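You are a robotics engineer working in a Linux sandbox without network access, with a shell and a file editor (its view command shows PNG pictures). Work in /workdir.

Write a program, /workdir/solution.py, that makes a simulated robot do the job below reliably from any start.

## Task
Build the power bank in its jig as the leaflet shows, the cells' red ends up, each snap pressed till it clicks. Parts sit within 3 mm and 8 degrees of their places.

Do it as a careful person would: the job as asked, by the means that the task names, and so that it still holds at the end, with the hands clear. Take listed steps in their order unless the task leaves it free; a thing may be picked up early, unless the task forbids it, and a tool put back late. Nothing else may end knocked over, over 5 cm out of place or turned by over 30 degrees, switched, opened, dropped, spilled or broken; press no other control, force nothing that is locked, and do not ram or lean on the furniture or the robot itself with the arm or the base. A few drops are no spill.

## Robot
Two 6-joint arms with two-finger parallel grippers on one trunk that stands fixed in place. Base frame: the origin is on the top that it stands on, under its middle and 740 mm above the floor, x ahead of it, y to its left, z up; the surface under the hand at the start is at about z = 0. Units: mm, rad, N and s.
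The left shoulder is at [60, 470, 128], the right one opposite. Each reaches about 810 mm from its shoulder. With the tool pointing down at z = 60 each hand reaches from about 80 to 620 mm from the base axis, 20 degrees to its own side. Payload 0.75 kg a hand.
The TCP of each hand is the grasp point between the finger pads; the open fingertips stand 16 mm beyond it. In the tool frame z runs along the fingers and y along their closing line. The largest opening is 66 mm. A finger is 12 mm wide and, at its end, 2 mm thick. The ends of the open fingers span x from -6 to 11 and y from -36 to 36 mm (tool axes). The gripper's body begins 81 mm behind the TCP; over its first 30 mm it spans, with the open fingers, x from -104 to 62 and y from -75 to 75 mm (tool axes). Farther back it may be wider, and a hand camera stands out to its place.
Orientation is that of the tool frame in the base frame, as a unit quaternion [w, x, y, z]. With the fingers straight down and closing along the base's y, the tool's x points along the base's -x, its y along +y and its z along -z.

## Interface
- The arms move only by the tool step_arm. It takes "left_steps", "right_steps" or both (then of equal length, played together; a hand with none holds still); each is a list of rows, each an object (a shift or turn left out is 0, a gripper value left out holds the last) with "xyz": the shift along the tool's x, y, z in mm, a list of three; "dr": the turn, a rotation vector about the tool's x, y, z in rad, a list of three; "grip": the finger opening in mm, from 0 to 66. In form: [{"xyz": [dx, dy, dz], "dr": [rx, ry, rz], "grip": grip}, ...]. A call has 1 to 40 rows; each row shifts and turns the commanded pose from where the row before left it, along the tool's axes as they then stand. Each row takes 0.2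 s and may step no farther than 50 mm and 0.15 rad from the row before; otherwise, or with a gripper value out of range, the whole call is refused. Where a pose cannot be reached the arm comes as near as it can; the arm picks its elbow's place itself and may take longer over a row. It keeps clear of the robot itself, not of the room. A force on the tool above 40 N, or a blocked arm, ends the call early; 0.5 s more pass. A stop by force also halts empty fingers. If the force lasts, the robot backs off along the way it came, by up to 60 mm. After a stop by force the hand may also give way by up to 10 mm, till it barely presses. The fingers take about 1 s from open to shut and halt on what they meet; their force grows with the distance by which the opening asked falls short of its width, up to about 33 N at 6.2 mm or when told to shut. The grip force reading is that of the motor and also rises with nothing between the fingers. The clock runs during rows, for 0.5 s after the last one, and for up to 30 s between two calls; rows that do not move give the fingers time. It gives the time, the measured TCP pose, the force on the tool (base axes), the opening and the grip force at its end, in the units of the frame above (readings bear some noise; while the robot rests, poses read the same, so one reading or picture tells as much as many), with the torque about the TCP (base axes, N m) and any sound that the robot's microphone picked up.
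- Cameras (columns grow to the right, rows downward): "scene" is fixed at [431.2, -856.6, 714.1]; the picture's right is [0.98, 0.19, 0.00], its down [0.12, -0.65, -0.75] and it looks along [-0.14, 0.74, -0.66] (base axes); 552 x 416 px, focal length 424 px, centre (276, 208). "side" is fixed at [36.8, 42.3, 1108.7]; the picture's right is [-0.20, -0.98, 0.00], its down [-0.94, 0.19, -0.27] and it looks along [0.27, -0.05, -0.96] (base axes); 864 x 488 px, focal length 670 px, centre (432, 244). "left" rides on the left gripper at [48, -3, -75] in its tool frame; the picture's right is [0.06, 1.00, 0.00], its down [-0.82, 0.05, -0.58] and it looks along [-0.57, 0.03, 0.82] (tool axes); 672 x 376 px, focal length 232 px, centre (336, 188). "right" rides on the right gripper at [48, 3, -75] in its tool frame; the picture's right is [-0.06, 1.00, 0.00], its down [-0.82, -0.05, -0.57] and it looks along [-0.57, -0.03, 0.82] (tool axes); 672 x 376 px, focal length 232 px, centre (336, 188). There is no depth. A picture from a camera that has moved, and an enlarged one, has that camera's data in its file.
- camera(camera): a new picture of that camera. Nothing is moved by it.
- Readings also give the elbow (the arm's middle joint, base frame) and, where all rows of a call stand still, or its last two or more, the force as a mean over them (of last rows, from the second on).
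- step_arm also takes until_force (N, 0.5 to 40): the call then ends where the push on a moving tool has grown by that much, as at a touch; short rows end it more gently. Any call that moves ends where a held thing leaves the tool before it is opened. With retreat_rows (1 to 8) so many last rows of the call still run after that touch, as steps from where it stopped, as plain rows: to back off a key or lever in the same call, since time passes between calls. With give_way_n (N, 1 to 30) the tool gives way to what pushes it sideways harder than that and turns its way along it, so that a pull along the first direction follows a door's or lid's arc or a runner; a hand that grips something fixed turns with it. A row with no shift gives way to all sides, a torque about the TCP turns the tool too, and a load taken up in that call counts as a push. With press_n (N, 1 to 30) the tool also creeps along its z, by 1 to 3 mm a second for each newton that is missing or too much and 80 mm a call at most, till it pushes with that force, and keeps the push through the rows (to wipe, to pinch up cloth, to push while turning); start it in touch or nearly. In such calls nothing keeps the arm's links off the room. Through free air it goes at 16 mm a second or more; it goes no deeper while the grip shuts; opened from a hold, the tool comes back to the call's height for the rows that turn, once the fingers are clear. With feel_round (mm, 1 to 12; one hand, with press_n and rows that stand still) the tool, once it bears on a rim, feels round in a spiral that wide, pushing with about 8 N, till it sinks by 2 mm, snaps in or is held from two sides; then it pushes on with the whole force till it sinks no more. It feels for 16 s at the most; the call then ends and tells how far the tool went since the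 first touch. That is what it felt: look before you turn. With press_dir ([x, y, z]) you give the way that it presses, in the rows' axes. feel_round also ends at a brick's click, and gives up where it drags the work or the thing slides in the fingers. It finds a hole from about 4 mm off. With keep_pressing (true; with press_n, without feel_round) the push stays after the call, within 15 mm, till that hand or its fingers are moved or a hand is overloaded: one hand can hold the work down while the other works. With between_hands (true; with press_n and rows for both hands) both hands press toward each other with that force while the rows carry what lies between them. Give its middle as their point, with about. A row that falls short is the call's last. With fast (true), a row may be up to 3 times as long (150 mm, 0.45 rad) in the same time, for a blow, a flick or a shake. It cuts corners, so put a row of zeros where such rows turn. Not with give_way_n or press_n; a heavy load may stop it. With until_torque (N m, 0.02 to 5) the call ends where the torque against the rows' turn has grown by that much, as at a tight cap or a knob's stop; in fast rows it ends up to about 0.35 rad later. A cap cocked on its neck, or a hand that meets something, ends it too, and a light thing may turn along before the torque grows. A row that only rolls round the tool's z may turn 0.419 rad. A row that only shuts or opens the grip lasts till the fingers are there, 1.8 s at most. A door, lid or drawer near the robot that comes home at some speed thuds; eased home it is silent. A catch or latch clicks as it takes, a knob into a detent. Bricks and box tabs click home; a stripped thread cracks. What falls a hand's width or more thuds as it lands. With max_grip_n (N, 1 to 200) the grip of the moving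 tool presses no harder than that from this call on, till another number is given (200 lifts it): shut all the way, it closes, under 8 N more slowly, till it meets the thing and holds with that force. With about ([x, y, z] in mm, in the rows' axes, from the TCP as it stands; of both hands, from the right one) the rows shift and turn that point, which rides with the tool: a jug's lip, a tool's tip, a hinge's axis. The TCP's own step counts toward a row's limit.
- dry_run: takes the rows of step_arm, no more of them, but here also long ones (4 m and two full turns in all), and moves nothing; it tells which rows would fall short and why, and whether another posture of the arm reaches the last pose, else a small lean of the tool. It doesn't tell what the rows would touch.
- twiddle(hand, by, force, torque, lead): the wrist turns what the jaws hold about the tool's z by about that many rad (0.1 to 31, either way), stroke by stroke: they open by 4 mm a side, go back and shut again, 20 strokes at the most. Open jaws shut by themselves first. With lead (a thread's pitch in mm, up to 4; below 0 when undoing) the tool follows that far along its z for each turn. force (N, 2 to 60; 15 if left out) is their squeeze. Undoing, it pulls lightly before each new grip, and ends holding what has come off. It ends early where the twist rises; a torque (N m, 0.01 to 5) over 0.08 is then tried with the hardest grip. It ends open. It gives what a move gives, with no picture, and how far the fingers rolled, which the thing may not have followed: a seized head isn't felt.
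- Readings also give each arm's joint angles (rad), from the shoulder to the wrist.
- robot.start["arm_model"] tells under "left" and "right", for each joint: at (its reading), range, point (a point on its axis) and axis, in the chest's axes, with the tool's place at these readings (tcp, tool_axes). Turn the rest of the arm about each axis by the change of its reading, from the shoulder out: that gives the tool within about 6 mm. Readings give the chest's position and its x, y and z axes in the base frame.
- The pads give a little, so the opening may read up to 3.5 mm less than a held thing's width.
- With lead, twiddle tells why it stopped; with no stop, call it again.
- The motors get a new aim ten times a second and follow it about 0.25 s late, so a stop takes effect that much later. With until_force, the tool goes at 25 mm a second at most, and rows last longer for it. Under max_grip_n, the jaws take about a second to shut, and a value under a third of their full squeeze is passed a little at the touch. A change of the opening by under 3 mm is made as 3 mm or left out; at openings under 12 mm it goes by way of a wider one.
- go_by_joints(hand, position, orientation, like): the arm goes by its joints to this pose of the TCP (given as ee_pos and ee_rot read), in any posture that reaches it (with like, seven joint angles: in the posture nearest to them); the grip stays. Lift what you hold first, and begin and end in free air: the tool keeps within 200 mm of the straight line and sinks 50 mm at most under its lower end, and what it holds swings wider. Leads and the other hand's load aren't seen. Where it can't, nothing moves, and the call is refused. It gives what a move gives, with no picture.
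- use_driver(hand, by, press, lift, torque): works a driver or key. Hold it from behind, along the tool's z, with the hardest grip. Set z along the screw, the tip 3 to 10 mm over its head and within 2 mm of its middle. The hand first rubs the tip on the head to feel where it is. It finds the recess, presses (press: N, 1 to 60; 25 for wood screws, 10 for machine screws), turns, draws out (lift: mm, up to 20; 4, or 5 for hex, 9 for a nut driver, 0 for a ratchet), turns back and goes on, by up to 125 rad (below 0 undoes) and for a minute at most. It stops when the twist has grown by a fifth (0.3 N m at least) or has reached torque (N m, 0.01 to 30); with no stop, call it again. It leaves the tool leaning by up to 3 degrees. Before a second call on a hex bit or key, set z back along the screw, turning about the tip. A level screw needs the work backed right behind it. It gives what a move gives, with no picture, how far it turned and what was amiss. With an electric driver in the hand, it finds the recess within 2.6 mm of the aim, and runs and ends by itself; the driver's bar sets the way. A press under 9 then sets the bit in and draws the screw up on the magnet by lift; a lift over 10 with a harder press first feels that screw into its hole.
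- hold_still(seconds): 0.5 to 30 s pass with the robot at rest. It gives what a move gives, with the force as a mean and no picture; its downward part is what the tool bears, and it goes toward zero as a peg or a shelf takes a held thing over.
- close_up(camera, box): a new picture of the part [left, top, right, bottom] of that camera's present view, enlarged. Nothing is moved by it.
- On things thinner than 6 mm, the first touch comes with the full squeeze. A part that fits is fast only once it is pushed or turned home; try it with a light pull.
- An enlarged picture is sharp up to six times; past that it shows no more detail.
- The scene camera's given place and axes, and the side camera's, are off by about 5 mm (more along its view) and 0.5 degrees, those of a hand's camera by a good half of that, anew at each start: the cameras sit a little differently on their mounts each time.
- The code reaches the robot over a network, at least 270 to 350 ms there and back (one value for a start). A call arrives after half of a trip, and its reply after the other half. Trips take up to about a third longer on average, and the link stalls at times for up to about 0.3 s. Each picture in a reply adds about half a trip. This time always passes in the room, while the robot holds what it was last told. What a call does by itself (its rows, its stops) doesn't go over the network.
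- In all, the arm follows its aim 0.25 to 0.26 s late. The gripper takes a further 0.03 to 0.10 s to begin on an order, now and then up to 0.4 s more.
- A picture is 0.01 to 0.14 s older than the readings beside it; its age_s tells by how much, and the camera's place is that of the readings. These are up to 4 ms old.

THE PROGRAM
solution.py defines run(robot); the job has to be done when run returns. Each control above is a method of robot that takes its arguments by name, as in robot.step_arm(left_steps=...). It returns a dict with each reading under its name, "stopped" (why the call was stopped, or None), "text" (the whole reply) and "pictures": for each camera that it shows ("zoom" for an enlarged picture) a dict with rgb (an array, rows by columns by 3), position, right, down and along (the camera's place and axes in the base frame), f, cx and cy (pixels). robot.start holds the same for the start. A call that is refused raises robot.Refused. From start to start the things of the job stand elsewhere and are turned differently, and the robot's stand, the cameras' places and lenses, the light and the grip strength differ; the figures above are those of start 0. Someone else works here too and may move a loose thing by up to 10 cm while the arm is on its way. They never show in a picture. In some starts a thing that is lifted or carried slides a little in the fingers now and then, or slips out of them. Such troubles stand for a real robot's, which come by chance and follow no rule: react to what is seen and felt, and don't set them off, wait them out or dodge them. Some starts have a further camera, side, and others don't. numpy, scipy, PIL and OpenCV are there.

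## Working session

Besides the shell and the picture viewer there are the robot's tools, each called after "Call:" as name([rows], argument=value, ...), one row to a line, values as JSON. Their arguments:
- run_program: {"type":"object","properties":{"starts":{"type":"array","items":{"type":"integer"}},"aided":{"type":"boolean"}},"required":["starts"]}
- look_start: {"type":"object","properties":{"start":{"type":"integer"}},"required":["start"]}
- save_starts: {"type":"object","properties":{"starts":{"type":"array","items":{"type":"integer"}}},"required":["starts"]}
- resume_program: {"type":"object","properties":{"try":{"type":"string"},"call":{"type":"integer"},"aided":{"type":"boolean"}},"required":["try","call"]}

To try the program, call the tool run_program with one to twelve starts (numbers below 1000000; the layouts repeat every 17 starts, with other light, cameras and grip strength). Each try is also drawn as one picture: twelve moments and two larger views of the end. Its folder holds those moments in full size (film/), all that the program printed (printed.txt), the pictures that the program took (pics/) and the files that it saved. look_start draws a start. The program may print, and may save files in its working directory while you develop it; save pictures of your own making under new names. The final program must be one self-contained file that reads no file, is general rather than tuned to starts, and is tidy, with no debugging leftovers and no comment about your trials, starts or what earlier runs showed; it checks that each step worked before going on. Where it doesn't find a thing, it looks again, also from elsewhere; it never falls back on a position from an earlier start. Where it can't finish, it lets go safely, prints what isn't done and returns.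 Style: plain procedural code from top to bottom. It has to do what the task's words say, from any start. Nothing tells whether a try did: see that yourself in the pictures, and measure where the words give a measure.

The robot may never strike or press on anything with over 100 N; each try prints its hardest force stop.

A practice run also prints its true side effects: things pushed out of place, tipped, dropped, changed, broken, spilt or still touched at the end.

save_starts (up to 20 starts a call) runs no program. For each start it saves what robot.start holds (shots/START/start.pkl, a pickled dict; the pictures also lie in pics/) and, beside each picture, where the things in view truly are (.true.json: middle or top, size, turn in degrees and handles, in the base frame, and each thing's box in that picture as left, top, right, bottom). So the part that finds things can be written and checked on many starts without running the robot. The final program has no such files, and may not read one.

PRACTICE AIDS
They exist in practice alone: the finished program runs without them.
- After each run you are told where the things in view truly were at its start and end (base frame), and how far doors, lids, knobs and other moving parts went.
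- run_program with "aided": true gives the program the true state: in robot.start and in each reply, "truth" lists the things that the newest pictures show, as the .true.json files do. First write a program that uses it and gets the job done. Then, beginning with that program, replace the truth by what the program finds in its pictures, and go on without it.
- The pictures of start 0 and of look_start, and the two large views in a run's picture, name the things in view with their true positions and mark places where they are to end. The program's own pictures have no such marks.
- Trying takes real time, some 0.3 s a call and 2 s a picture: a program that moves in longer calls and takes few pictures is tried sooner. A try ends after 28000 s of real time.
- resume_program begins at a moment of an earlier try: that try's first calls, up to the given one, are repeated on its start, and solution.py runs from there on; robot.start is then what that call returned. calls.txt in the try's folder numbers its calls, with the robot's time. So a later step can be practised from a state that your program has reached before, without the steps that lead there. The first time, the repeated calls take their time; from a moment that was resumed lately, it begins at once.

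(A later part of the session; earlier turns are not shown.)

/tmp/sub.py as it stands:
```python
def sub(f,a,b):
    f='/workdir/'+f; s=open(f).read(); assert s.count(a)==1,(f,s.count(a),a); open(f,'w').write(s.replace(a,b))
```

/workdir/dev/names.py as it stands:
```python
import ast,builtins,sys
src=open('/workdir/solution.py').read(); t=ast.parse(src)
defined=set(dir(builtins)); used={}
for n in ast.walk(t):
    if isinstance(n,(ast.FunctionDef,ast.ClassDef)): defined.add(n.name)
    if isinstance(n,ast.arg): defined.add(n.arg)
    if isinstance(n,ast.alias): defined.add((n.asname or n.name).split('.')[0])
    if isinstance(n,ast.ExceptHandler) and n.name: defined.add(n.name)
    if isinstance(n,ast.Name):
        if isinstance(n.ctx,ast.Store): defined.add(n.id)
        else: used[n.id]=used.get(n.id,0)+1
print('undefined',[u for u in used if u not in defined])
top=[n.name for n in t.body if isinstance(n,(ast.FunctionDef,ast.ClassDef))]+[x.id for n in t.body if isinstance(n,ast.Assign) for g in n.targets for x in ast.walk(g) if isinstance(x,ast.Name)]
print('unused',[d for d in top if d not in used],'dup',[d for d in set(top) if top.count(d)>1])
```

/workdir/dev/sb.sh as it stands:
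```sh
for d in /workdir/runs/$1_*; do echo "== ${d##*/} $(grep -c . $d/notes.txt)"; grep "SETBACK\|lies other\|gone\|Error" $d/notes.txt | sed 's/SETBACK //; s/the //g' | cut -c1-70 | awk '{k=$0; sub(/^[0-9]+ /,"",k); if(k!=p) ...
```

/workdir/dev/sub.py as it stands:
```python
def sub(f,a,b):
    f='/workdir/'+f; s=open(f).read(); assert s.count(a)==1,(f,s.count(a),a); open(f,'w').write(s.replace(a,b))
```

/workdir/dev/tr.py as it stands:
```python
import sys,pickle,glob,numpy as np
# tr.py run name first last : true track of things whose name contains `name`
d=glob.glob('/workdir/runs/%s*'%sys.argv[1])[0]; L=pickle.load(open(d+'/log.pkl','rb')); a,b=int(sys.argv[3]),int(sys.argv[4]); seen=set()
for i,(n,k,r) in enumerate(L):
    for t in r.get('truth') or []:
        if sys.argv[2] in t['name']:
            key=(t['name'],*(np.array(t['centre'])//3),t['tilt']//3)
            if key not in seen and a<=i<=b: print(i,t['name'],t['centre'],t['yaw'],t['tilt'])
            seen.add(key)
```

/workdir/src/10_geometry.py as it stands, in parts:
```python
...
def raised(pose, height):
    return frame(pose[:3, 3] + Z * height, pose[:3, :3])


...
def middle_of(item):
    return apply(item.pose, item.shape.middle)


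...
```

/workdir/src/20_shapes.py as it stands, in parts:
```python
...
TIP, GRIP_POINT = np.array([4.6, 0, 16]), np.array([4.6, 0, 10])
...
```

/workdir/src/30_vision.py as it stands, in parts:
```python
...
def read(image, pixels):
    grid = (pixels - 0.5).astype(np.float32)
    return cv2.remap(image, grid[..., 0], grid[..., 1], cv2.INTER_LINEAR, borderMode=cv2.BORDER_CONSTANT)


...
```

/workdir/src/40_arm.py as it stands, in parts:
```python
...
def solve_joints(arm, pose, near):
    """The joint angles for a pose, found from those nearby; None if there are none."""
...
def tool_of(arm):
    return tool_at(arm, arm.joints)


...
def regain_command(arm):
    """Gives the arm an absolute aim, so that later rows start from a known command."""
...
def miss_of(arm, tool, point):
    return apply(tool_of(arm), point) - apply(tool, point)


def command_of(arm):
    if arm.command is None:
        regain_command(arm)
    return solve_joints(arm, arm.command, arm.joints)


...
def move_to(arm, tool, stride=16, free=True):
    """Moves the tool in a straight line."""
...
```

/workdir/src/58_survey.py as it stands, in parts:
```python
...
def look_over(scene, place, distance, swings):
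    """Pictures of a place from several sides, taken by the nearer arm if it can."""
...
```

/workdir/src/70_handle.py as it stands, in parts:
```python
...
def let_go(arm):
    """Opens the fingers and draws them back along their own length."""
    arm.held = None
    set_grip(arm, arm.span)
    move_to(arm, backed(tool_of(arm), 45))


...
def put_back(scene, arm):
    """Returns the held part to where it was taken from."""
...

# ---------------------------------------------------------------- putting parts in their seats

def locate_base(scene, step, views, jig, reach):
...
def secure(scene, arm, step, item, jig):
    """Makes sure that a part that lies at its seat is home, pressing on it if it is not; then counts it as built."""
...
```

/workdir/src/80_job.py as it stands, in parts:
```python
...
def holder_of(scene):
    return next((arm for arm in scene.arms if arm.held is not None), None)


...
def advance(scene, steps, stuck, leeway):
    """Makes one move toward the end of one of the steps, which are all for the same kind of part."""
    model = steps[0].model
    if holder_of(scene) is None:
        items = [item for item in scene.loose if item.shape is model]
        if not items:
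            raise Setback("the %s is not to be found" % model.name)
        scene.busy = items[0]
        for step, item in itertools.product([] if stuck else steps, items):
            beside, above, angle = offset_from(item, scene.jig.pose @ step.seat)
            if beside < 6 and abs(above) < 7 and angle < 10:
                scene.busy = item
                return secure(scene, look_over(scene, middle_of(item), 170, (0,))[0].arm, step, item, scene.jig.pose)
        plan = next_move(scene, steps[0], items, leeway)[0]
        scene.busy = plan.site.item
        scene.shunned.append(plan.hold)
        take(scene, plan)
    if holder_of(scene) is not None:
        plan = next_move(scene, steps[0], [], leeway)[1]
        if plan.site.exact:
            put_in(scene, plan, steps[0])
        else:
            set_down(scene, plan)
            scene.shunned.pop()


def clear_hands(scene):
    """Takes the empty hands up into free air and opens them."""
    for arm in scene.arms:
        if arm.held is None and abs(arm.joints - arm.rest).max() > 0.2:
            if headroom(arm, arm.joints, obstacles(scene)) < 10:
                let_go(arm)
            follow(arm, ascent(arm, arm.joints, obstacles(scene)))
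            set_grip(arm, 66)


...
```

```bash
cd /workdir && cat > /tmp/e.py <<'EOF'
exec(open('/workdir/dev/sub.py').read())
sub('src/70_handle.py','''# ---------------------------------------------------------------- putting parts in their seats
''','''def lay_down(arm):
    """Lowers the held part where the hand is till it rests on something, and lets go of it."""
    aim = tool_of(arm)
    while miss_of(arm, aim, TIP)[2] < 5:
        aim = raised(aim, -6)
        move_to(arm, aim, free=False)
    let_go(arm)


# ---------------------------------------------------------------- putting parts in their seats
''')
f='src/80_job.py'
sub(f,'''    for arm in scene.arms:
        try:
            if arm.held is not None:
                put_back(scene, arm)
        except Setback as setback:
            print("While putting a part back:", setback)
''','''    for attempt in range(4):
        try:
            if holder_of(scene) and attempt < 2:
                put_back(scene, holder_of(scene))
            elif holder_of(scene):
                lay_down(holder_of(scene))
        except Setback as setback:
            print("While putting a part back:", setback)
''')
sub(f,'''            if beside < 6 and abs(above) < 7 and angle < 10:
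                scene.busy = item
                return secure(scene, look_over(scene, middle_of(item), 170, (0,))[0].arm, step, item, scene.jig.pose)
''','''            for view in look_over(scene, middle_of(item), 170, (0,)) if beside < 6 and abs(above) < 7 and angle < 10 else []:
                scene.busy = item
                return secure(scene, view.arm, step, item, scene.jig.pose)
''')
sub('src/40_arm.py','''    if arm.command is None:
        regain_command(arm)
    return solve_joints(arm, arm.command, arm.joints)
''','''    if arm.command is None or solve_joints(arm, arm.command, arm.joints) is None:
        regain_command(arm)
    return solve_joints(arm, arm.command, arm.joints)
''')
EOF
python3 /tmp/e.py; python3 build.py dev m1 && python3 dev/names.py; rm -rf runs/021_*/v runs/021_*/pics; df -h /workdir | tail -1
```

```text
undefined []
unused ['run', 'run'] dup ['_m', 'run', '_rec', 'TRAY']
/dev/vda        252G  5.1G   77G   7% /
```

Call:
run_program(starts=[70,72,73,74,75,76,77,78,62,64,65,66], aided=true)

```text
start 70: the program ran to its end; ended at 1172 s after 686 calls; force stops 0; side effects: none; picture: runs/026_start70/film.png
truly, at the start (base frame, mm): round cell middle [244.0, 45.0, 33.0], turned -40.0 degrees; round cell middle [407.0, 110.0, 33.0], turned 161.0 degrees; round cell middle [189.0, 157.0, 33.0], turned 120.0 degrees; round cell middle [230.0, -46.0, 9.0], turned 91.0 degrees; round cell middle [423.0, 40.0, 33.0], turned -30.0 degrees; round cell middle [391.0, -55.0, 33.0], turned 5.0 degrees; round cell middle [512.0, 22.0, 33.0], turned 2.0 degrees; round cell middle [396.0, 239.0, 33.0], turned -127.0 degrees; lower cell spacer middle [483.0, -62.0, 13.0], turned -164.0 degrees; upper cell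 spacer middle [385.0, 413.0, 11.0], turned 125.0 degrees; contact plate middle [287.0, -161.0, 14.0], turned -58.0 degrees; charging circuit middle [255.0, -331.0, 14.0], turned -38.0 degrees; charge display middle [207.0, -174.0, 18.0], turned -58.0 degrees; torch emitter middle [234.0, -216.0, 18.0], turned -58.0 degrees; blue sleeve middle [546.0, -259.0, 28.0], turned -65.0 degrees; top cap middle [350.0, -263.0, 14.0], turned -58.0 degrees
truly, at the end (base frame, mm): round cell middle [304.0, -33.0, 42.0], turned -19.0 degrees; round cell middle [304.0, 10.0, 42.0], turned 117.0 degrees; round cell middle [326.0, 32.0, 42.0], turned 161.0 degrees; round cell middle [326.0, -33.0, 42.0], turned -73.0 degrees; round cell middle [326.0, 10.0, 42.0], turned -36.0 degrees; round cell middle [304.0, -11.0, 42.0], turned 46.0 degrees; round cell middle [326.0, -11.0, 42.0], turned 1.0 degrees; round cell middle [304.0, 31.0, 42.0], turned -146.0 degrees; lower cell spacer middle [315.0, 0.0, 23.0], turned -90.0 degrees; upper cell spacer middle [315.0, -1.0, 74.0], turned 90.0 degrees; contact plate middle [314.0, -1.0, 80.0], turned -90.0 degrees; charging circuit middle [314.0, -1.0, 89.0], turned -89.0 degrees; charge display middle [321.0, -14.0, 89.0], turned -89.0 degrees; torch emitter middle [302.0, -20.0, 89.0], turned -45.0 degrees; blue sleeve middle [315.0, -1.0, 58.0], turned -90.0 degrees; top cap middle [315.0, -1.0, 102.0], turned -90.0 degrees
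ALL DONE
wall 1374 cpu 80

start 72: the program ran to its end; ended at 1289 s after 698 calls; force stops 0; side effects: none; picture: runs/026_start72/film.png
truly, at the start (base frame, mm): round cell middle [533.0, 247.0, 33.0], turned 94.0 degrees; round cell middle [536.0, 142.0, 33.0], turned 83.0 degrees; round cell middle [515.0, 49.0, 33.0], turned 69.0 degrees; round cell middle [227.0, 65.0, 33.0], turned -158.0 degrees; round cell middle [397.0, 401.0, 33.0], turned 155.0 degrees; round cell middle [469.0, 46.0, 33.0], turned -148.0 degrees; round cell middle [198.0, 415.0, 33.0], turned -167.0 degrees; round cell middle [168.0, 118.0, 33.0], turned -162.0 degrees; lower cell spacer middle [487.0, -46.0, 13.0], turned 72.0 degrees; upper cell spacer middle [456.0, 299.0, 11.0], turned -5.0 degrees; contact plate middle [352.0, -144.0, 14.0], turned -86.0 degrees; charging circuit middle [401.0, 53.0, 8.0], turned 100.0 degrees; charge display middle [275.0, -118.0, 18.0], turned -86.0 degrees; torch emitter middle [279.0, -167.0, 18.0], turned -86.0 degrees; blue sleeve middle [503.0, -224.0, 28.0], turned 6.0 degrees; top cap middle [188.0, -254.0, 8.0], turned -109.0 degrees
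truly, at the end (base frame, mm): round cell middle [304.0, 18.0, 42.0], turned 29.0 degrees; round cell middle [325.0, 60.0, 42.0], turned 78.0 degrees; round cell middle [325.0, 18.0, 42.0], turned 58.0 degrees; round cell middle [304.0, 82.0, 42.0], turned -150.0 degrees; round cell middle [304.0, 39.0, 42.0], turned 81.0 degrees; round cell middle [325.0, 39.0, 42.0], turned -141.0 degrees; round cell middle [325.0, 82.0, 42.0], turned -87.0 degrees; round cell middle [304.0, 60.0, 42.0], turned 179.0 degrees; lower cell spacer middle [314.0, 50.0, 23.0], turned 90.0 degrees; upper cell spacer middle [314.0, 50.0, 74.0], turned -90.0 degrees; contact plate middle [315.0, 49.0, 80.0], turned -90.0 degrees; charging circuit middle [315.0, 49.0, 89.0], turned -90.0 degrees; charge display middle [322.0, 36.0, 89.0], turned -90.0 degrees; torch emitter middle [303.0, 30.0, 89.0], turned -72.0 degrees; blue sleeve middle [314.0, 49.0, 58.0], turned -90.0 degrees; top cap middle [314.0, 49.0, 102.0], turned -90.0 degrees
ALL DONE
wall 1424 cpu 80

start 73: the program ran to its end; ended at 1680 s after 915 calls; force stops 2, the hardest at 45 N; side effects: none; picture: runs/026_start73/film.png
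truly, at the start (base frame, mm): round cell middle [131.0, 100.0, 33.0], turned 77.0 degrees; round cell middle [478.0, 208.0, 33.0], turned -104.0 degrees; round cell middle [355.0, 58.0, 33.0], turned -66.0 degrees; round cell middle [131.0, 237.0, 33.0], turned 117.0 degrees; round cell middle [487.0, 19.0, 33.0], turned -18.0 degrees; round cell middle [159.0, -65.0, 33.0], turned -160.0 degrees; round cell middle [199.0, 8.0, 33.0], turned 142.0 degrees; round cell middle [417.0, -1.0, 33.0], turned 174.0 degrees; lower cell spacer middle [457.0, 98.0, 13.0], turned 93.0 degrees; upper cell spacer middle [394.0, 342.0, 11.0], turned 102.0 degrees; contact plate middle [284.0, -223.0, 14.0], turned -116.0 degrees; charging circuit middle [115.0, -270.0, 8.0], turned -129.0 degrees; charge display middle [231.0, -163.0, 18.0], turned -116.0 degrees; torch emitter middle [209.0, -208.0, 18.0], turned -116.0 degrees; blue sleeve middle [442.0, -359.0, 28.0], turned 136.0 degrees; top cap middle [449.0, -126.0, 8.0], turned 34.0 degrees
truly, at the end (base frame, mm): round cell middle [305.0, -60.0, 42.0], turned 80.0 degrees; round cell middle [327.0, -82.0, 42.0], turned 29.0 degrees; round cell middle [326.0, -39.0, 42.0], turned -101.0 degrees; round cell middle [326.0, -17.0, 42.0], turned 163.0 degrees; round cell middle [327.0, -60.0, 42.0], turned -40.0 degrees; round cell middle [304.0, -39.0, 42.0], turned -141.0 degrees; round cell middle [305.0, -17.0, 42.0], turned 120.0 degrees; round cell middle [305.0, -82.0, 42.0], turned -137.0 degrees; lower cell spacer middle [316.0, -49.0, 23.0], turned 90.0 degrees; upper cell spacer middle [315.0, -49.0, 74.0], turned -90.0 degrees; contact plate middle [316.0, -48.0, 80.0], turned -90.0 degrees; charging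 circuit middle [316.0, -48.0, 89.0], turned -89.0 degrees; charge display middle [323.0, -61.0, 89.0], turned -90.0 degrees; blue sleeve middle [316.0, -50.0, 58.0], turned -90.0 degrees; top cap middle [316.0, -50.0, 102.0], turned -90.0 degrees; power knob middle [316.0, -86.0, 112.0], turned -113.0 degrees
ALL DONE
wall 1854 cpu 127

start 74: the program ran to its end; ended at 1263 s after 707 calls; force stops 0; side effects: none; picture: runs/026_start74/film.png
truly, at the start (base frame, mm): round cell middle [192.0, 27.0, 33.0], turned -38.0 degrees; round cell middle [391.0, -55.0, 33.0], turned 104.0 degrees; round cell middle [227.0, 151.0, 33.0], turned 27.0 degrees; round cell middle [123.0, 10.0, 33.0], turned 61.0 degrees; round cell middle [391.0, 72.0, 33.0], turned 80.0 degrees; round cell middle [223.0, -57.0, 33.0], turned 105.0 degrees; round cell middle [476.0, -56.0, 33.0], turned -179.0 degrees; round cell middle [231.0, -124.0, 33.0], turned -88.0 degrees; lower cell spacer middle [464.0, 61.0, 13.0], turned -78.0 degrees; upper cell spacer middle [498.0, 279.0, 11.0], turned -97.0 degrees; contact plate middle [274.0, -247.0, 14.0], turned -81.0 degrees; charging circuit middle [289.0, -379.0, 20.0], turned 124.0 degrees; charge display middle [196.0, -226.0, 18.0], turned -81.0 degrees; torch emitter middle [203.0, -276.0, 18.0], turned -81.0 degrees; blue sleeve middle [464.0, -347.0, 28.0], turned -110.0 degrees; top cap middle [430.0, -195.0, 8.0], turned -117.0 degrees
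truly, at the end (base frame, mm): round cell middle [304.0, -17.0, 42.0], turned -62.0 degrees; round cell middle [325.0, -18.0, 42.0], turned 73.0 degrees; round cell middle [325.0, -82.0, 42.0], turned 34.0 degrees; round cell middle [304.0, -82.0, 42.0], turned 67.0 degrees; round cell middle [325.0, -61.0, 42.0], turned 64.0 degrees; round cell middle [304.0, -61.0, 42.0], turned 139.0 degrees; round cell middle [325.0, -39.0, 42.0], turned 179.0 degrees; round cell middle [304.0, -39.0, 42.0], turned -54.0 degrees; lower cell spacer middle [315.0, -50.0, 23.0], turned -90.0 degrees; upper cell spacer middle [315.0, -50.0, 74.0], turned -90.0 degrees; contact plate middle [314.0, -49.0, 80.0], turned -90.0 degrees; charging circuit middle [314.0, -49.0, 89.0], turned -90.0 degrees; charge display middle [321.0, -62.0, 89.0], turned -90.0 degrees; torch emitter middle [302.0, -68.0, 89.0], turned -109.0 degrees; blue sleeve middle [315.0, -51.0, 58.0], turned 90.0 degrees; top cap middle [315.0, -51.0, 102.0], turned -90.0 degrees
ALL DONE
wall 1425 cpu 78

start 75: the program ran to its end; ended at 1201 s after 693 calls; force stops 0; side effects: none; picture: runs/026_start75/film.png
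truly, at the start (base frame, mm): round cell middle [127.0, -28.0, 33.0], turned -121.0 degrees; round cell middle [384.0, 223.0, 33.0], turned 32.0 degrees; round cell middle [344.0, 114.0, 33.0], turned -27.0 degrees; round cell middle [319.0, -1.0, 33.0], turned 102.0 degrees; round cell middle [133.0, 52.0, 33.0], turned -170.0 degrees; round cell middle [362.0, -51.0, 33.0], turned -128.0 degrees; round cell middle [314.0, 206.0, 33.0], turned -79.0 degrees; round cell middle [403.0, -15.0, 33.0], turned -174.0 degrees; lower cell spacer middle [80.0, 163.0, 13.0], turned -9.0 degrees; upper cell spacer middle [19.0, 317.0, 11.0], turned 92.0 degrees; contact plate middle [266.0, -216.0, 14.0], turned -90.0 degrees; charging circuit middle [373.0, -193.0, 8.0], turned -44.0 degrees; charge display middle [192.0, -184.0, 18.0], turned -90.0 degrees; torch emitter middle [192.0, -234.0, 18.0], turned -90.0 degrees; blue sleeve middle [429.0, -420.0, 28.0], turned -141.0 degrees; top cap middle [65.0, -302.0, 8.0], turned -34.0 degrees
truly, at the end (base frame, mm): round cell middle [204.0, -17.0, 42.0], turned -134.0 degrees; round cell middle [225.0, -18.0, 42.0], turned 48.0 degrees; round cell middle [225.0, -39.0, 42.0], turned -50.0 degrees; round cell middle [203.0, -82.0, 42.0], turned 132.0 degrees; round cell middle [203.0, -39.0, 42.0], turned -162.0 degrees; round cell middle [203.0, -60.0, 42.0], turned -101.0 degrees; round cell middle [225.0, -82.0, 42.0], turned -116.0 degrees; round cell middle [225.0, -61.0, 42.0], turned -170.0 degrees; lower cell spacer middle [214.0, -50.0, 23.0], turned -90.0 degrees; upper cell spacer middle [214.0, -50.0, 74.0], turned -90.0 degrees; contact plate middle [215.0, -50.0, 80.0], turned -91.0 degrees; charging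 circuit middle [215.0, -50.0, 89.0], turned -91.0 degrees; charge display middle [222.0, -63.0, 89.0], turned -91.0 degrees; torch emitter middle [202.0, -68.0, 89.0], turned -105.0 degrees; blue sleeve middle [215.0, -50.0, 58.0], turned 90.0 degrees; top cap middle [215.0, -50.0, 102.0], turned -90.0 degrees
ALL DONE
wall 1408 cpu 77

start 76: the program ran to its end; ended at 1278 s after 704 calls; force stops 0; side effects: none; picture: runs/026_start76/film.png
truly, at the start (base frame, mm): round cell middle [63.0, 92.0, 33.0], turned 79.0 degrees; round cell middle [157.0, -70.0, 33.0], turned 67.0 degrees; round cell middle [92.0, -24.0, 33.0], turned -12.0 degrees; round cell middle [367.0, -88.0, 33.0], turned -42.0 degrees; round cell middle [466.0, 108.0, 33.0], turned 28.0 degrees; round cell middle [387.0, 7.0, 33.0], turned -155.0 degrees; round cell middle [108.0, 238.0, 33.0], turned 170.0 degrees; round cell middle [399.0, 185.0, 33.0], turned 124.0 degrees; lower cell spacer middle [488.0, 324.0, 13.0], turned -18.0 degrees; upper cell spacer middle [392.0, 242.0, 11.0], turned 176.0 degrees; contact plate middle [299.0, -227.0, 14.0], turned -91.0 degrees; charging circuit middle [139.0, -193.0, 8.0], turned 48.0 degrees; charge display middle [225.0, -195.0, 18.0], turned -91.0 degrees; torch emitter middle [225.0, -245.0, 18.0], turned -91.0 degrees; blue sleeve middle [421.0, -204.0, 28.0], turned -151.0 degrees; top cap middle [387.0, -487.0, 8.0], turned 63.0 degrees
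truly, at the end (base frame, mm): round cell middle [276.0, -18.0, 42.0], turned 138.0 degrees; round cell middle [254.0, -60.0, 42.0], turned 79.0 degrees; round cell middle [255.0, -39.0, 42.0], turned 46.0 degrees; round cell middle [255.0, -18.0, 42.0], turned -16.0 degrees; round cell middle [275.0, -82.0, 42.0], turned -11.0 degrees; round cell middle [255.0, -82.0, 42.0], turned -124.0 degrees; round cell middle [275.0, -39.0, 42.0], turned -178.0 degrees; round cell middle [275.0, -60.0, 42.0], turned 83.0 degrees; lower cell spacer middle [265.0, -50.0, 23.0], turned -90.0 degrees; upper cell spacer middle [265.0, -50.0, 74.0], turned 90.0 degrees; contact plate middle [266.0, -49.0, 80.0], turned -90.0 degrees; charging circuit middle [266.0, -49.0, 89.0], turned -90.0 degrees; charge display middle [273.0, -62.0, 89.0], turned -90.0 degrees; torch emitter middle [254.0, -68.0, 89.0], turned -121.0 degrees; blue sleeve middle [265.0, -50.0, 58.0], turned 90.0 degrees; top cap middle [264.0, -50.0, 102.0], turned -90.0 degrees
ALL DONE
wall 1432 cpu 75

start 77: the program ran to its end; ended at 1232 s after 712 calls; force stops 0; side effects: none; picture: runs/026_start77/film.png
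truly, at the start (base frame, mm): round cell middle [149.0, 272.0, 33.0], turned -28.0 degrees; round cell middle [384.0, 64.0, 33.0], turned 59.0 degrees; round cell middle [297.0, 108.0, 9.0], turned 178.0 degrees; round cell middle [418.0, 166.0, 33.0], turned 156.0 degrees; round cell middle [280.0, 411.0, 33.0], turned -13.0 degrees; round cell middle [158.0, 137.0, 33.0], turned -64.0 degrees; round cell middle [360.0, 142.0, 33.0], turned 61.0 degrees; round cell middle [126.0, -25.0, 33.0], turned 138.0 degrees; lower cell spacer middle [450.0, -7.0, 13.0], turned 86.0 degrees; upper cell spacer middle [408.0, 256.0, 11.0], turned 128.0 degrees; contact plate middle [316.0, -166.0, 14.0], turned -90.0 degrees; charging circuit middle [407.0, -132.0, 8.0], turned -44.0 degrees; charge display middle [242.0, -134.0, 18.0], turned -90.0 degrees; torch emitter middle [242.0, -184.0, 18.0], turned -90.0 degrees; blue sleeve middle [435.0, -404.0, 28.0], turned -144.0 degrees; top cap middle [173.0, -311.0, 11.0], turned 146.0 degrees
truly, at the end (base frame, mm): round cell middle [255.0, 10.0, 42.0], turned -48.0 degrees; round cell middle [275.0, 31.0, 42.0], turned 131.0 degrees; round cell middle [276.0, -32.0, 42.0], turned -70.0 degrees; round cell middle [275.0, 10.0, 42.0], turned 129.0 degrees; round cell middle [255.0, -32.0, 42.0], turned -101.0 degrees; round cell middle [255.0, 31.0, 42.0], turned -47.0 degrees; round cell middle [276.0, -11.0, 42.0], turned 40.0 degrees; round cell middle [255.0, -11.0, 42.0], turned 137.0 degrees; lower cell spacer middle [265.0, 0.0, 23.0], turned 90.0 degrees; upper cell spacer middle [265.0, 0.0, 74.0], turned 90.0 degrees; contact plate middle [266.0, -1.0, 80.0], turned -90.0 degrees; charging circuit middle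 [266.0, -1.0, 89.0], turned -89.0 degrees; charge display middle [273.0, -14.0, 89.0], turned -90.0 degrees; torch emitter middle [254.0, -20.0, 89.0], turned -120.0 degrees; blue sleeve middle [265.0, 0.0, 58.0], turned -90.0 degrees; top cap middle [265.0, 0.0, 102.0], turned -90.0 degrees
ALL DONE
wall 1482 cpu 92

start 78: the program ran to its end; ended at 1316 s after 748 calls; force stops 0; side effects: none; picture: runs/026_start78/film.png
truly, at the start (base frame, mm): round cell middle [406.0, 207.0, 33.0], turned -15.0 degrees; round cell middle [472.0, -110.0, 33.0], turned 77.0 degrees; round cell middle [401.0, 386.0, 33.0], turned -58.0 degrees; round cell middle [396.0, 320.0, 33.0], turned -88.0 degrees; round cell middle [282.0, 71.0, 33.0], turned 102.0 degrees; round cell middle [397.0, 108.0, 33.0], turned -31.0 degrees; round cell middle [406.0, 40.0, 33.0], turned -85.0 degrees; round cell middle [213.0, 4.0, 33.0], turned 31.0 degrees; lower cell spacer middle [495.0, 16.0, 13.0], turned 33.0 degrees; upper cell spacer middle [508.0, 252.0, 11.0], turned -72.0 degrees; contact plate middle [375.0, -260.0, 14.0], turned -91.0 degrees; charging circuit middle [226.0, -161.0, 8.0], turned 123.0 degrees; charge display middle [301.0, -228.0, 18.0], turned -91.0 degrees; torch emitter middle [301.0, -278.0, 18.0], turned -91.0 degrees; blue sleeve middle [495.0, -244.0, 28.0], turned -5.0 degrees; top cap middle [88.0, -246.0, 8.0], turned -122.0 degrees
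truly, at the end (base frame, mm): round cell middle [326.0, -18.0, 42.0], turned -54.0 degrees; round cell middle [372.0, -198.0, 9.0], turned -87.0 degrees; round cell middle [326.0, -83.0, 42.0], turned -93.0 degrees; round cell middle [326.0, -40.0, 42.0], turned 34.0 degrees; round cell middle [304.0, -61.0, 42.0], turned 118.0 degrees; round cell middle [326.0, -61.0, 42.0], turned -50.0 degrees; round cell middle [304.0, -83.0, 42.0], turned -50.0 degrees; round cell middle [304.0, -39.0, 42.0], turned 39.0 degrees; lower cell spacer middle [315.0, -51.0, 23.0], turned 90.0 degrees; upper cell spacer middle [315.0, -51.0, 74.0], turned -90.0 degrees; contact plate middle [316.0, -51.0, 80.0], turned -90.0 degrees; charging circuit middle [316.0, -51.0, 89.0], turned -90.0 degrees; charge display middle [323.0, -64.0, 89.0], turned -90.0 degrees; torch emitter middle [304.0, -69.0, 89.0], turned -28.0 degrees; blue sleeve middle [315.0, -50.0, 58.0], turned -90.0 degrees; top cap middle [315.0, -50.0, 102.0], turned -90.0 degrees
ALL DONE
wall 1416 cpu 90

start 62: the program ran to its end; ended at 1486 s after 784 calls; force stops 0; side effects: none; picture: runs/026_start62/film.png
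truly, at the start (base frame, mm): round cell middle [471.0, 179.0, 33.0], turned -72.0 degrees; round cell middle [498.0, 291.0, 33.0], turned 148.0 degrees; round cell middle [372.0, 59.0, 33.0], turned -104.0 degrees; round cell middle [420.0, 7.0, 33.0], turned -123.0 degrees; round cell middle [468.0, -118.0, 33.0], turned -168.0 degrees; round cell middle [409.0, -106.0, 33.0], turned 21.0 degrees; round cell middle [384.0, 158.0, 33.0], turned -40.0 degrees; round cell middle [169.0, -149.0, 33.0], turned -28.0 degrees; lower cell spacer middle [140.0, 208.0, 13.0], turned -12.0 degrees; upper cell spacer middle [438.0, 379.0, 11.0], turned 98.0 degrees; contact plate middle [366.0, -216.0, 14.0], turned -90.0 degrees; charging circuit middle [204.0, -373.0, 8.0], turned -66.0 degrees; charge display middle [292.0, -184.0, 18.0], turned -90.0 degrees; torch emitter middle [292.0, -234.0, 18.0], turned -90.0 degrees; blue sleeve middle [509.0, -312.0, 28.0], turned -13.0 degrees; top cap middle [320.0, -477.0, 8.0], turned 40.0 degrees
truly, at the end (base frame, mm): round cell middle [326.0, -82.0, 42.0], turned 43.0 degrees; round cell middle [326.0, -39.0, 42.0], turned 94.0 degrees; round cell middle [326.0, -60.0, 42.0], turned -124.0 degrees; round cell middle [306.0, -81.0, 42.0], turned -80.0 degrees; round cell middle [305.0, -60.0, 42.0], turned -126.0 degrees; round cell middle [305.0, -39.0, 42.0], turned 75.0 degrees; round cell middle [326.0, -17.0, 42.0], turned -47.0 degrees; lower cell spacer middle [316.0, -49.0, 23.0], turned -90.0 degrees; upper cell spacer middle [316.0, -49.0, 74.0], turned 90.0 degrees; contact plate middle [316.0, -49.0, 80.0], turned -89.0 degrees; charging circuit middle [316.0, -49.0, 89.0], turned -89.0 degrees; charge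 display middle [323.0, -62.0, 89.0], turned -88.0 degrees; torch emitter middle [304.0, -68.0, 89.0], turned -30.0 degrees; blue sleeve middle [315.0, -49.0, 58.0], turned -90.0 degrees; top cap middle [315.0, -49.0, 102.0], turned -90.0 degrees; power knob middle [315.0, -86.0, 112.0], turned -48.0 degrees
ALL DONE
wall 1553 cpu 109

start 64: the program ran to its end; ended at 1167 s after 670 calls; force stops 0; side effects: none; picture: runs/026_start64/film.png
truly, at the start (base frame, mm): round cell middle [527.0, 254.0, 33.0], turned -50.0 degrees; round cell middle [87.0, 168.0, 33.0], turned -136.0 degrees; round cell middle [409.0, -148.0, 33.0], turned -146.0 degrees; round cell middle [187.0, -78.0, 33.0], turned -95.0 degrees; round cell middle [436.0, 155.0, 33.0], turned -96.0 degrees; round cell middle [269.0, -213.0, 12.0], turned -154.0 degrees; round cell middle [340.0, 56.0, 33.0], turned -173.0 degrees; round cell middle [175.0, -11.0, 33.0], turned -165.0 degrees; lower cell spacer middle [386.0, -20.0, 13.0], turned 95.0 degrees; upper cell spacer middle [346.0, 285.0, 11.0], turned -2.0 degrees; contact plate middle [314.0, -286.0, 14.0], turned -87.0 degrees; charging circuit middle [361.0, -218.0, 10.0], turned -4.0 degrees; charge display middle [239.0, -258.0, 18.0], turned -87.0 degrees; torch emitter middle [242.0, -308.0, 18.0], turned -87.0 degrees; blue sleeve middle [496.0, -481.0, 28.0], turned -13.0 degrees; top cap middle [112.0, -197.0, 8.0], turned -89.0 degrees
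truly, at the end (base frame, mm): round cell middle [275.0, -111.0, 42.0], turned -100.0 degrees; round cell middle [275.0, -68.0, 42.0], turned -131.0 degrees; round cell middle [254.0, -111.0, 42.0], turned -93.0 degrees; round cell middle [253.0, -68.0, 42.0], turned -99.0 degrees; round cell middle [275.0, -90.0, 42.0], turned -131.0 degrees; round cell middle [276.0, -133.0, 42.0], turned 124.0 degrees; round cell middle [254.0, -132.0, 42.0], turned -155.0 degrees; round cell middle [254.0, -89.0, 42.0], turned -147.0 degrees; lower cell spacer middle [265.0, -100.0, 23.0], turned 90.0 degrees; upper cell spacer middle [265.0, -100.0, 74.0], turned 90.0 degrees; contact plate middle [264.0, -101.0, 80.0], turned -90.0 degrees; charging circuit middle [264.0, -101.0, 89.0], turned -89.0 degrees; charge display middle [271.0, -114.0, 89.0], turned -90.0 degrees; torch emitter middle [252.0, -120.0, 89.0], turned -28.0 degrees; blue sleeve middle [264.0, -100.0, 58.0], turned -90.0 degrees; top cap middle [264.0, -100.0, 102.0], turned -90.0 degrees
ALL DONE
wall 1351 cpu 83

start 65: the program ran to its end; ended at 1366 s after 757 calls; force stops 0; side effects: none; picture: runs/026_start65/film.png
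truly, at the start (base frame, mm): round cell middle [287.0, 69.0, 33.0], turned -92.0 degrees; round cell middle [320.0, 109.0, 33.0], turned -91.0 degrees; round cell middle [424.0, 257.0, 33.0], turned -70.0 degrees; round cell middle [378.0, 124.0, 33.0], turned -86.0 degrees; round cell middle [117.0, -44.0, 33.0], turned 29.0 degrees; round cell middle [129.0, 38.0, 33.0], turned -70.0 degrees; round cell middle [403.0, 175.0, 33.0], turned 16.0 degrees; round cell middle [123.0, 276.0, 33.0], turned 53.0 degrees; lower cell spacer middle [33.0, 126.0, 13.0], turned -22.0 degrees; upper cell spacer middle [205.0, 356.0, 11.0], turned -160.0 degrees; contact plate middle [300.0, -248.0, 14.0], turned -85.0 degrees; charging circuit middle [419.0, -165.0, 8.0], turned 109.0 degrees; charge display middle [224.0, -224.0, 18.0], turned -85.0 degrees; torch emitter middle [228.0, -273.0, 18.0], turned -85.0 degrees; blue sleeve middle [-43.0, -196.0, 28.0], turned 47.0 degrees; top cap middle [380.0, 30.0, 8.0], turned -36.0 degrees
truly, at the end (base frame, mm): round cell middle [204.0, -82.0, 42.0], turned -61.0 degrees; round cell middle [204.0, -60.0, 42.0], turned -127.0 degrees; round cell middle [226.0, -60.0, 42.0], turned -79.0 degrees; round cell middle [226.0, -82.0, 42.0], turned -108.0 degrees; round cell middle [204.0, -17.0, 42.0], turned 32.0 degrees; round cell middle [204.0, -39.0, 42.0], turned -59.0 degrees; round cell middle [226.0, -39.0, 42.0], turned -20.0 degrees; round cell middle [226.0, -17.0, 42.0], turned 130.0 degrees; lower cell spacer middle [215.0, -50.0, 23.0], turned -90.0 degrees; upper cell spacer middle [215.0, -49.0, 74.0], turned -90.0 degrees; contact plate middle [216.0, -50.0, 80.0], turned -90.0 degrees; charging circuit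 middle [216.0, -50.0, 89.0], turned -89.0 degrees; charge display middle [223.0, -63.0, 89.0], turned -89.0 degrees; torch emitter middle [204.0, -69.0, 89.0], turned -150.0 degrees; blue sleeve middle [215.0, -49.0, 58.0], turned -90.0 degrees; top cap middle [215.0, -49.0, 102.0], turned -90.0 degrees
ALL DONE
wall 1557 cpu 87

start 66: the program ran to its end; ended at 1402 s after 783 calls; force stops 0; side effects: none; picture: runs/026_start66/film.png
truly, at the start (base frame, mm): round cell middle [550.0, 306.0, 33.0], turned -45.0 degrees; round cell middle [243.0, 80.0, 33.0], turned 40.0 degrees; round cell middle [493.0, 77.0, 33.0], turned 143.0 degrees; round cell middle [157.0, 7.0, 33.0], turned -159.0 degrees; round cell middle [213.0, 144.0, 33.0], turned -172.0 degrees; round cell middle [384.0, 157.0, 33.0], turned -13.0 degrees; round cell middle [110.0, 191.0, 33.0], turned 123.0 degrees; round cell middle [195.0, 28.0, 33.0], turned -12.0 degrees; lower cell spacer middle [415.0, 76.0, 13.0], turned -54.0 degrees; upper cell spacer middle [396.0, 469.0, 11.0], turned -117.0 degrees; contact plate middle [367.0, -98.0, 14.0], turned -90.0 degrees; charging circuit middle [183.0, -207.0, 8.0], turned -177.0 degrees; charge display middle [293.0, -67.0, 18.0], turned -90.0 degrees; torch emitter middle [293.0, -117.0, 18.0], turned -90.0 degrees; blue sleeve middle [502.0, -201.0, 28.0], turned 70.0 degrees; top cap middle [232.0, -358.0, 8.0], turned 26.0 degrees
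truly, at the end (base frame, mm): round cell middle [325.0, 39.0, 42.0], turned -129.0 degrees; round cell middle [325.0, 82.0, 42.0], turned 121.0 degrees; round cell middle [326.0, 17.0, 42.0], turned 116.0 degrees; round cell middle [325.0, 60.0, 42.0], turned -144.0 degrees; round cell middle [304.0, 82.0, 42.0], turned -166.0 degrees; round cell middle [304.0, 60.0, 42.0], turned -48.0 degrees; round cell middle [304.0, 39.0, 42.0], turned 102.0 degrees; round cell middle [305.0, 18.0, 42.0], turned -6.0 degrees; lower cell spacer middle [315.0, 50.0, 23.0], turned -90.0 degrees; upper cell spacer middle [315.0, 50.0, 74.0], turned -90.0 degrees; contact plate middle [315.0, 50.0, 80.0], turned -89.0 degrees; charging circuit middle [315.0, 50.0, 89.0], turned -89.0 degrees; charge display middle [322.0, 37.0, 89.0], turned -89.0 degrees; torch emitter middle [303.0, 31.0, 89.0], turned -89.0 degrees; blue sleeve middle [315.0, 50.0, 58.0], turned 90.0 degrees; top cap middle [315.0, 50.0, 102.0], turned -90.0 degrees
ALL DONE
wall 1501 cpu 94
```

```bash
cd /workdir && bash dev/sb.sh 026; grep -n "SETBACK" runs/026_start78/notes.txt | head -3; awk '/checkpoint step 7/,/checkpoint step 9/' runs/026_start78/notes.txt | cut -c1-130 | grep -v "base\|flips" | head -50
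```

```text
== 026_start62 407
322 cell slipped out of hand; 344 fingers do not get round cell; 629 sleeve is not where it was; 
== 026_start64 392

== 026_start65 417
455 torch emitter is not where it was; 531 lies otherwise [-1.  11.9  7.5  0.6 -0.3  0.2]; 
== 026_start66 444
321 upper spacer slipped out of hand; 578 sleeve slipped out of hand; 616 sleeve is not where it was; 682 top cap has slid to fingertips; 
== 026_start70 396
89 lower spacer does not go down; 
== 026_start72 385
542 sleeve is not where it was; 
== 026_start73 483
201 cell slipped out of hand; 440 upper spacer is not where it was; 807 top cap does not go home; 
== 026_start74 397
596 top cap has slid to fingertips; 
== 026_start75 391
579 right arm was stopped: True; 
== 026_start76 378
593 no way to move top cap; 
== 026_start77 409
306 fingers do not get round cell; 659 top cap is not in its place; 678 lies otherwise [ 0.7 -4.6  9.6 -0.2  0.1  0. ]; 
== 026_start78 417
135 cell slipped out of hand; 394 upper spacer slipped out of hand; 
51:135 SETBACK the cell slipped out of the hand
135:265 SETBACK the cell slipped out of the hand
210:394 SETBACK the upper spacer slipped out of the hand
324 === checkpoint step 7 call 324 t 596.60 cpu 51
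324 plan cell left 20.82 seat [23, 23] 17 52
328 sight cell 0.90 0.96 [-0.5 -1.1  1.  -0.6  0.1 -0.3] #76
330 sight cell 0.91 0.99 [ 0.2  0.2  0.   0.1 -0.   0.3] #77
334 gripped 16.90 18.10 [ 1.1  1.  -0.3] 31.20
336 held cell 0.98 156.00 [ 0.3 -1.   0.3  1.   0.1 -0.3] 11.71 #78
336 plan cell left 19.21 seat [22] 17 52
338 held cell 0.97 154.00 [-0.   0.   0.2 -0.   0.1  0.1] 11.35 #79
343 held cell 0.91 126.00 [ 0.2  0.1 -0.2 -0.   0.1  0. ] 11.14 #81
347 over [ 0.3 -0.7  3.1] [2.9, -8.1, 1.4]
348 sunk [ 0.   0.4 -2.1] [-2.0, 2.4, 2.0] None
349 down [-0.  -0.8 14.9] [0.5, -2.1, 3.5]
349 pressed [-0.  -0.8 14.9] 0
353 seated 0.94 [ 0.7  0.3 -0.4  0.5 -0.6  0. ] #84
354 === checkpoint step 8 call 354 t 649.90 cpu 53
354 plan cell left 21.56 seat [34, 34] 17 54
357 sight cell 0.90 0.98 [-0.5  1.4  0.6  0.1 -0.8  2.3] #85
359 sight cell 0.93 0.99 [-0.3  0.3  0.1  0.1  0.   0.4] #86
362 gripped 16.80 18.10 [ 1.1 -1.8 -0.1] 30.90
364 held cell 0.91 149.41 [-0.   0.8  0.3 -0.6  0.   0.4] 11.98 #87
364 plan cell left 18.40 seat [34] 14 54
366 held cell 0.94 152.72 [-0.   0.   0.2  0.   0.1 -0. ] 11.78 #88
371 held cell 0.89 114.15 [ 0.3 -0.1 -0.4  0.1  0.2 -0.1] 11.62 #90
375 over [ 0.5 -0.4  2.5] [-1.6, 4.0, -2.5]
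376 sunk [ 0.7  0.2 -4.8] [0.4, -0.2, 1.7] None
377 down [ 1.1  0.  12.8] [1.5, -2.0, 3.3]
377 pressed [ 1.1  0.  12.8] 0
381 seated 0.96 [ 0.5  0.4  0.8  0.6 -0.4 -0.1] #93
382 === checkpoint step 9 call 382 t 698.10 cpu 55
```

```bash
cd /workdir && awk '$1>=120 && $1<=300' runs/026_start78/notes.txt | cut -c1-130 | grep -v "base\|flips\|over\|sunk\|pressed" | awk '$1<=175 || $1>=255' | head -60; python3 dev/tr.py 026_start78 "round" 128 320 | awk '$1>=128' | head -60 | cut -c1-70 | paste - - 
```

```text
120 down [-0.1 -0.4 -0.5] [-0.5, 1.1, 9.6]
124 seated 0.97 [-0.4  0.4 -0.1  0.5  1.  -0. ] #18
125 === checkpoint step 2 call 125 t 254.90 cpu 32
125 plan cell right 16.12 seat [12, 11] 0 32
128 sight cell 0.91 0.97 [-1.4 -2.9  0.7  0.1  0.1  5.5] #19
130 sight cell 0.91 0.98 [ 0.1 -0.1 -0.4  0.   0.  -4. ] #20
132 gripped 16.80 18.10 [ 0.2 -0.2 -0.8] 31.10
134 held cell 0.99 160.69 [ 0.   0.4  0.5 -0.4  0.1  0.1] 12.71 #21
134 plan cell right 14.70 seat [11] 0 32
135 SETBACK the cell slipped out of the hand
142 candidate cell 0.70 [308.5 -32.5  52.3] 3 #22
146 closer cell 0.85 [305.2 -21.   45.6] 2 #23
146 plan cell right 18.66 seat [24, 23] 0 38
149 sight cell 0.88 0.98 [ 1.2  0.  -2.3  0.2  0.1 -0.1] #24
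151 sight cell 0.85 0.98 [-0.2 -0.2 -0.8 -0.3  0.1  0.2] #25
154 gripped 16.70 18.10 [ 0.1 -0.   0.7] 30.00
156 held cell 0.88 106.00 [ 0.5 -0.2 -0.1  0.2  0.4 -0.1] 10.73 #26
156 plan cell right 15.30 seat [23] 0 39
158 held cell 0.97 142.00 [ 1.1  0.2 -0.8 -0.2  0.8  0.1] 10.71 #27
163 held cell 0.95 154.00 [ 0.2 -0.  -0.1  0.1  0.2  0. ] 11.13 #29
167 down [ 0.8  1.  -0.7] [0.6, 2.1, 7.6]
171 seated 0.99 [-0.5  0.8 -0.7  1.   0.7 -0.2] #32
172 === checkpoint step 3 call 172 t 333.30 cpu 40
172 plan cell right 17.05 seat [24, 23] 0 40
175 sight cell 0.84 0.91 [ 1.6  2.  -3.1 -0.1 -0.1 -5.9] #33
255 === checkpoint step 6 call 255 t 467.20 cpu 45
255 plan cell left 19.80 seat [23, 23] 17 45
258 sight cell 0.88 0.95 [ 0.2  0.3  0.1 -0.3 -0.5  3. ] #60
260 sight cell 0.90 0.97 [ 0.2  0.5 -0.3  0.1 -0.  -0.5] #61
264 gripped 16.80 18.10 [-0.8 -0.2 -0.1] 30.70
265 SETBACK the cell slipped out of the hand
272 candidate cell 0.64 [392.2 316.8  42.3] 3 #62
276 closer cell 0.90 [394.2 317.1  36.8] 1 #63
276 plan cell left 20.75 seat [21, 23] 17 48
279 sight cell 0.94 0.99 [-1.4  2.1  0.8  1.4  2.5  0.6] #64
281 sight cell 0.94 0.99 [-0.1  0.1  0.2 -0.  -0.   0. ] #65
285 gripped 16.80 18.10 [-0.1 -0.6  1.2] 31.50
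287 held cell 0.99 84.56 [-0.9  0.1  0.3 -0.1 -0.8 -0. ] 10.19 #66
287 plan cell left 19.29 seat [23] 14 48
289 held cell 0.98 81.48 [ 0.3  0.3 -0.1 -0.2  0.2 -0.1] 9.64 #67
294 held cell 0.96 80.10 [ 0.1  0.1 -0.  -0.1  0.1 -0. ] 9.88 #69
133 round cell [473.0, -110.0, 54.0] 77.0 0	135 round cell [362.0, -158.0, 9.0] -77.0 90
136 round cell [372.0, -198.0, 9.0] -87.0 90	155 round cell [304.0, -19.0, 64.0] 21.0 0
157 round cell [304.0, -39.0, 121.0] 39.0 2	161 round cell [304.0, -41.0, 80.0] 39.0 1
162 round cell [305.0, -40.0, 73.0] 39.0 1	165 round cell [304.0, -38.0, 72.0] 40.0 1
166 round cell [304.0, -39.0, 65.0] 40.0 1	167 round cell [305.0, -39.0, 42.0] 39.0 0
180 round cell [282.0, 70.0, 55.0] 102.0 1	182 round cell [304.0, -60.0, 123.0] 117.0 1
184 round cell [304.0, -59.0, 122.0] 117.0 1	186 round cell [305.0, -61.0, 81.0] 117.0 1
187 round cell [306.0, -59.0, 74.0] 116.0 1	192 round cell [305.0, -60.0, 65.0] 117.0 1
193 round cell [306.0, -59.0, 42.0] 117.0 1	193 round cell [306.0, -38.0, 42.0] 39.0 0
194 round cell [305.0, -59.0, 43.0] 117.0 0	208 round cell [406.0, 41.0, 55.0] -85.0 1
210 round cell [305.0, -83.0, 122.0] -50.0 1	214 round cell [306.0, -81.0, 80.0] -50.0 1
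215 round cell [307.0, -81.0, 74.0] -50.0 1	218 round cell [305.0, -80.0, 75.0] -50.0 1
219 round cell [305.0, -81.0, 67.0] -49.0 1	220 round cell [305.0, -81.0, 43.0] -50.0 2
236 round cell [406.0, 208.0, 54.0] -15.0 1	238 round cell [326.0, -18.0, 119.0] -56.0 1
240 round cell [326.0, -18.0, 122.0] -56.0 1	242 round cell [327.0, -17.0, 78.0] -56.0 1
243 round cell [327.0, -18.0, 74.0] -56.0 1	249 round cell [326.0, -17.0, 63.0] -56.0 1
250 round cell [326.0, -18.0, 57.0] -56.0 1	251 round cell [326.0, -17.0, 43.0] -54.0 0
265 round cell [394.0, 321.0, 33.0] -82.0 0	286 round cell [394.0, 321.0, 51.0] -82.0 0
288 round cell [329.0, -36.0, 121.0] 33.0 1	290 round cell [328.0, -37.0, 122.0] 33.0 1
292 round cell [327.0, -37.0, 78.0] 34.0 1	293 round cell [327.0, -38.0, 72.0] 33.0 1
296 round cell [327.0, -36.0, 72.0] 33.0 1	299 round cell [327.0, -37.0, 75.0] 33.0 1
301 round cell [326.0, -37.0, 72.0] 33.0 1	303 round cell [327.0, -38.0, 66.0] 33.0 1
304 round cell [327.0, -38.0, 62.0] 33.0 1	305 round cell [327.0, -38.0, 55.0] 33.0 1
306 round cell [327.0, -38.0, 43.0] 34.0 0	
```

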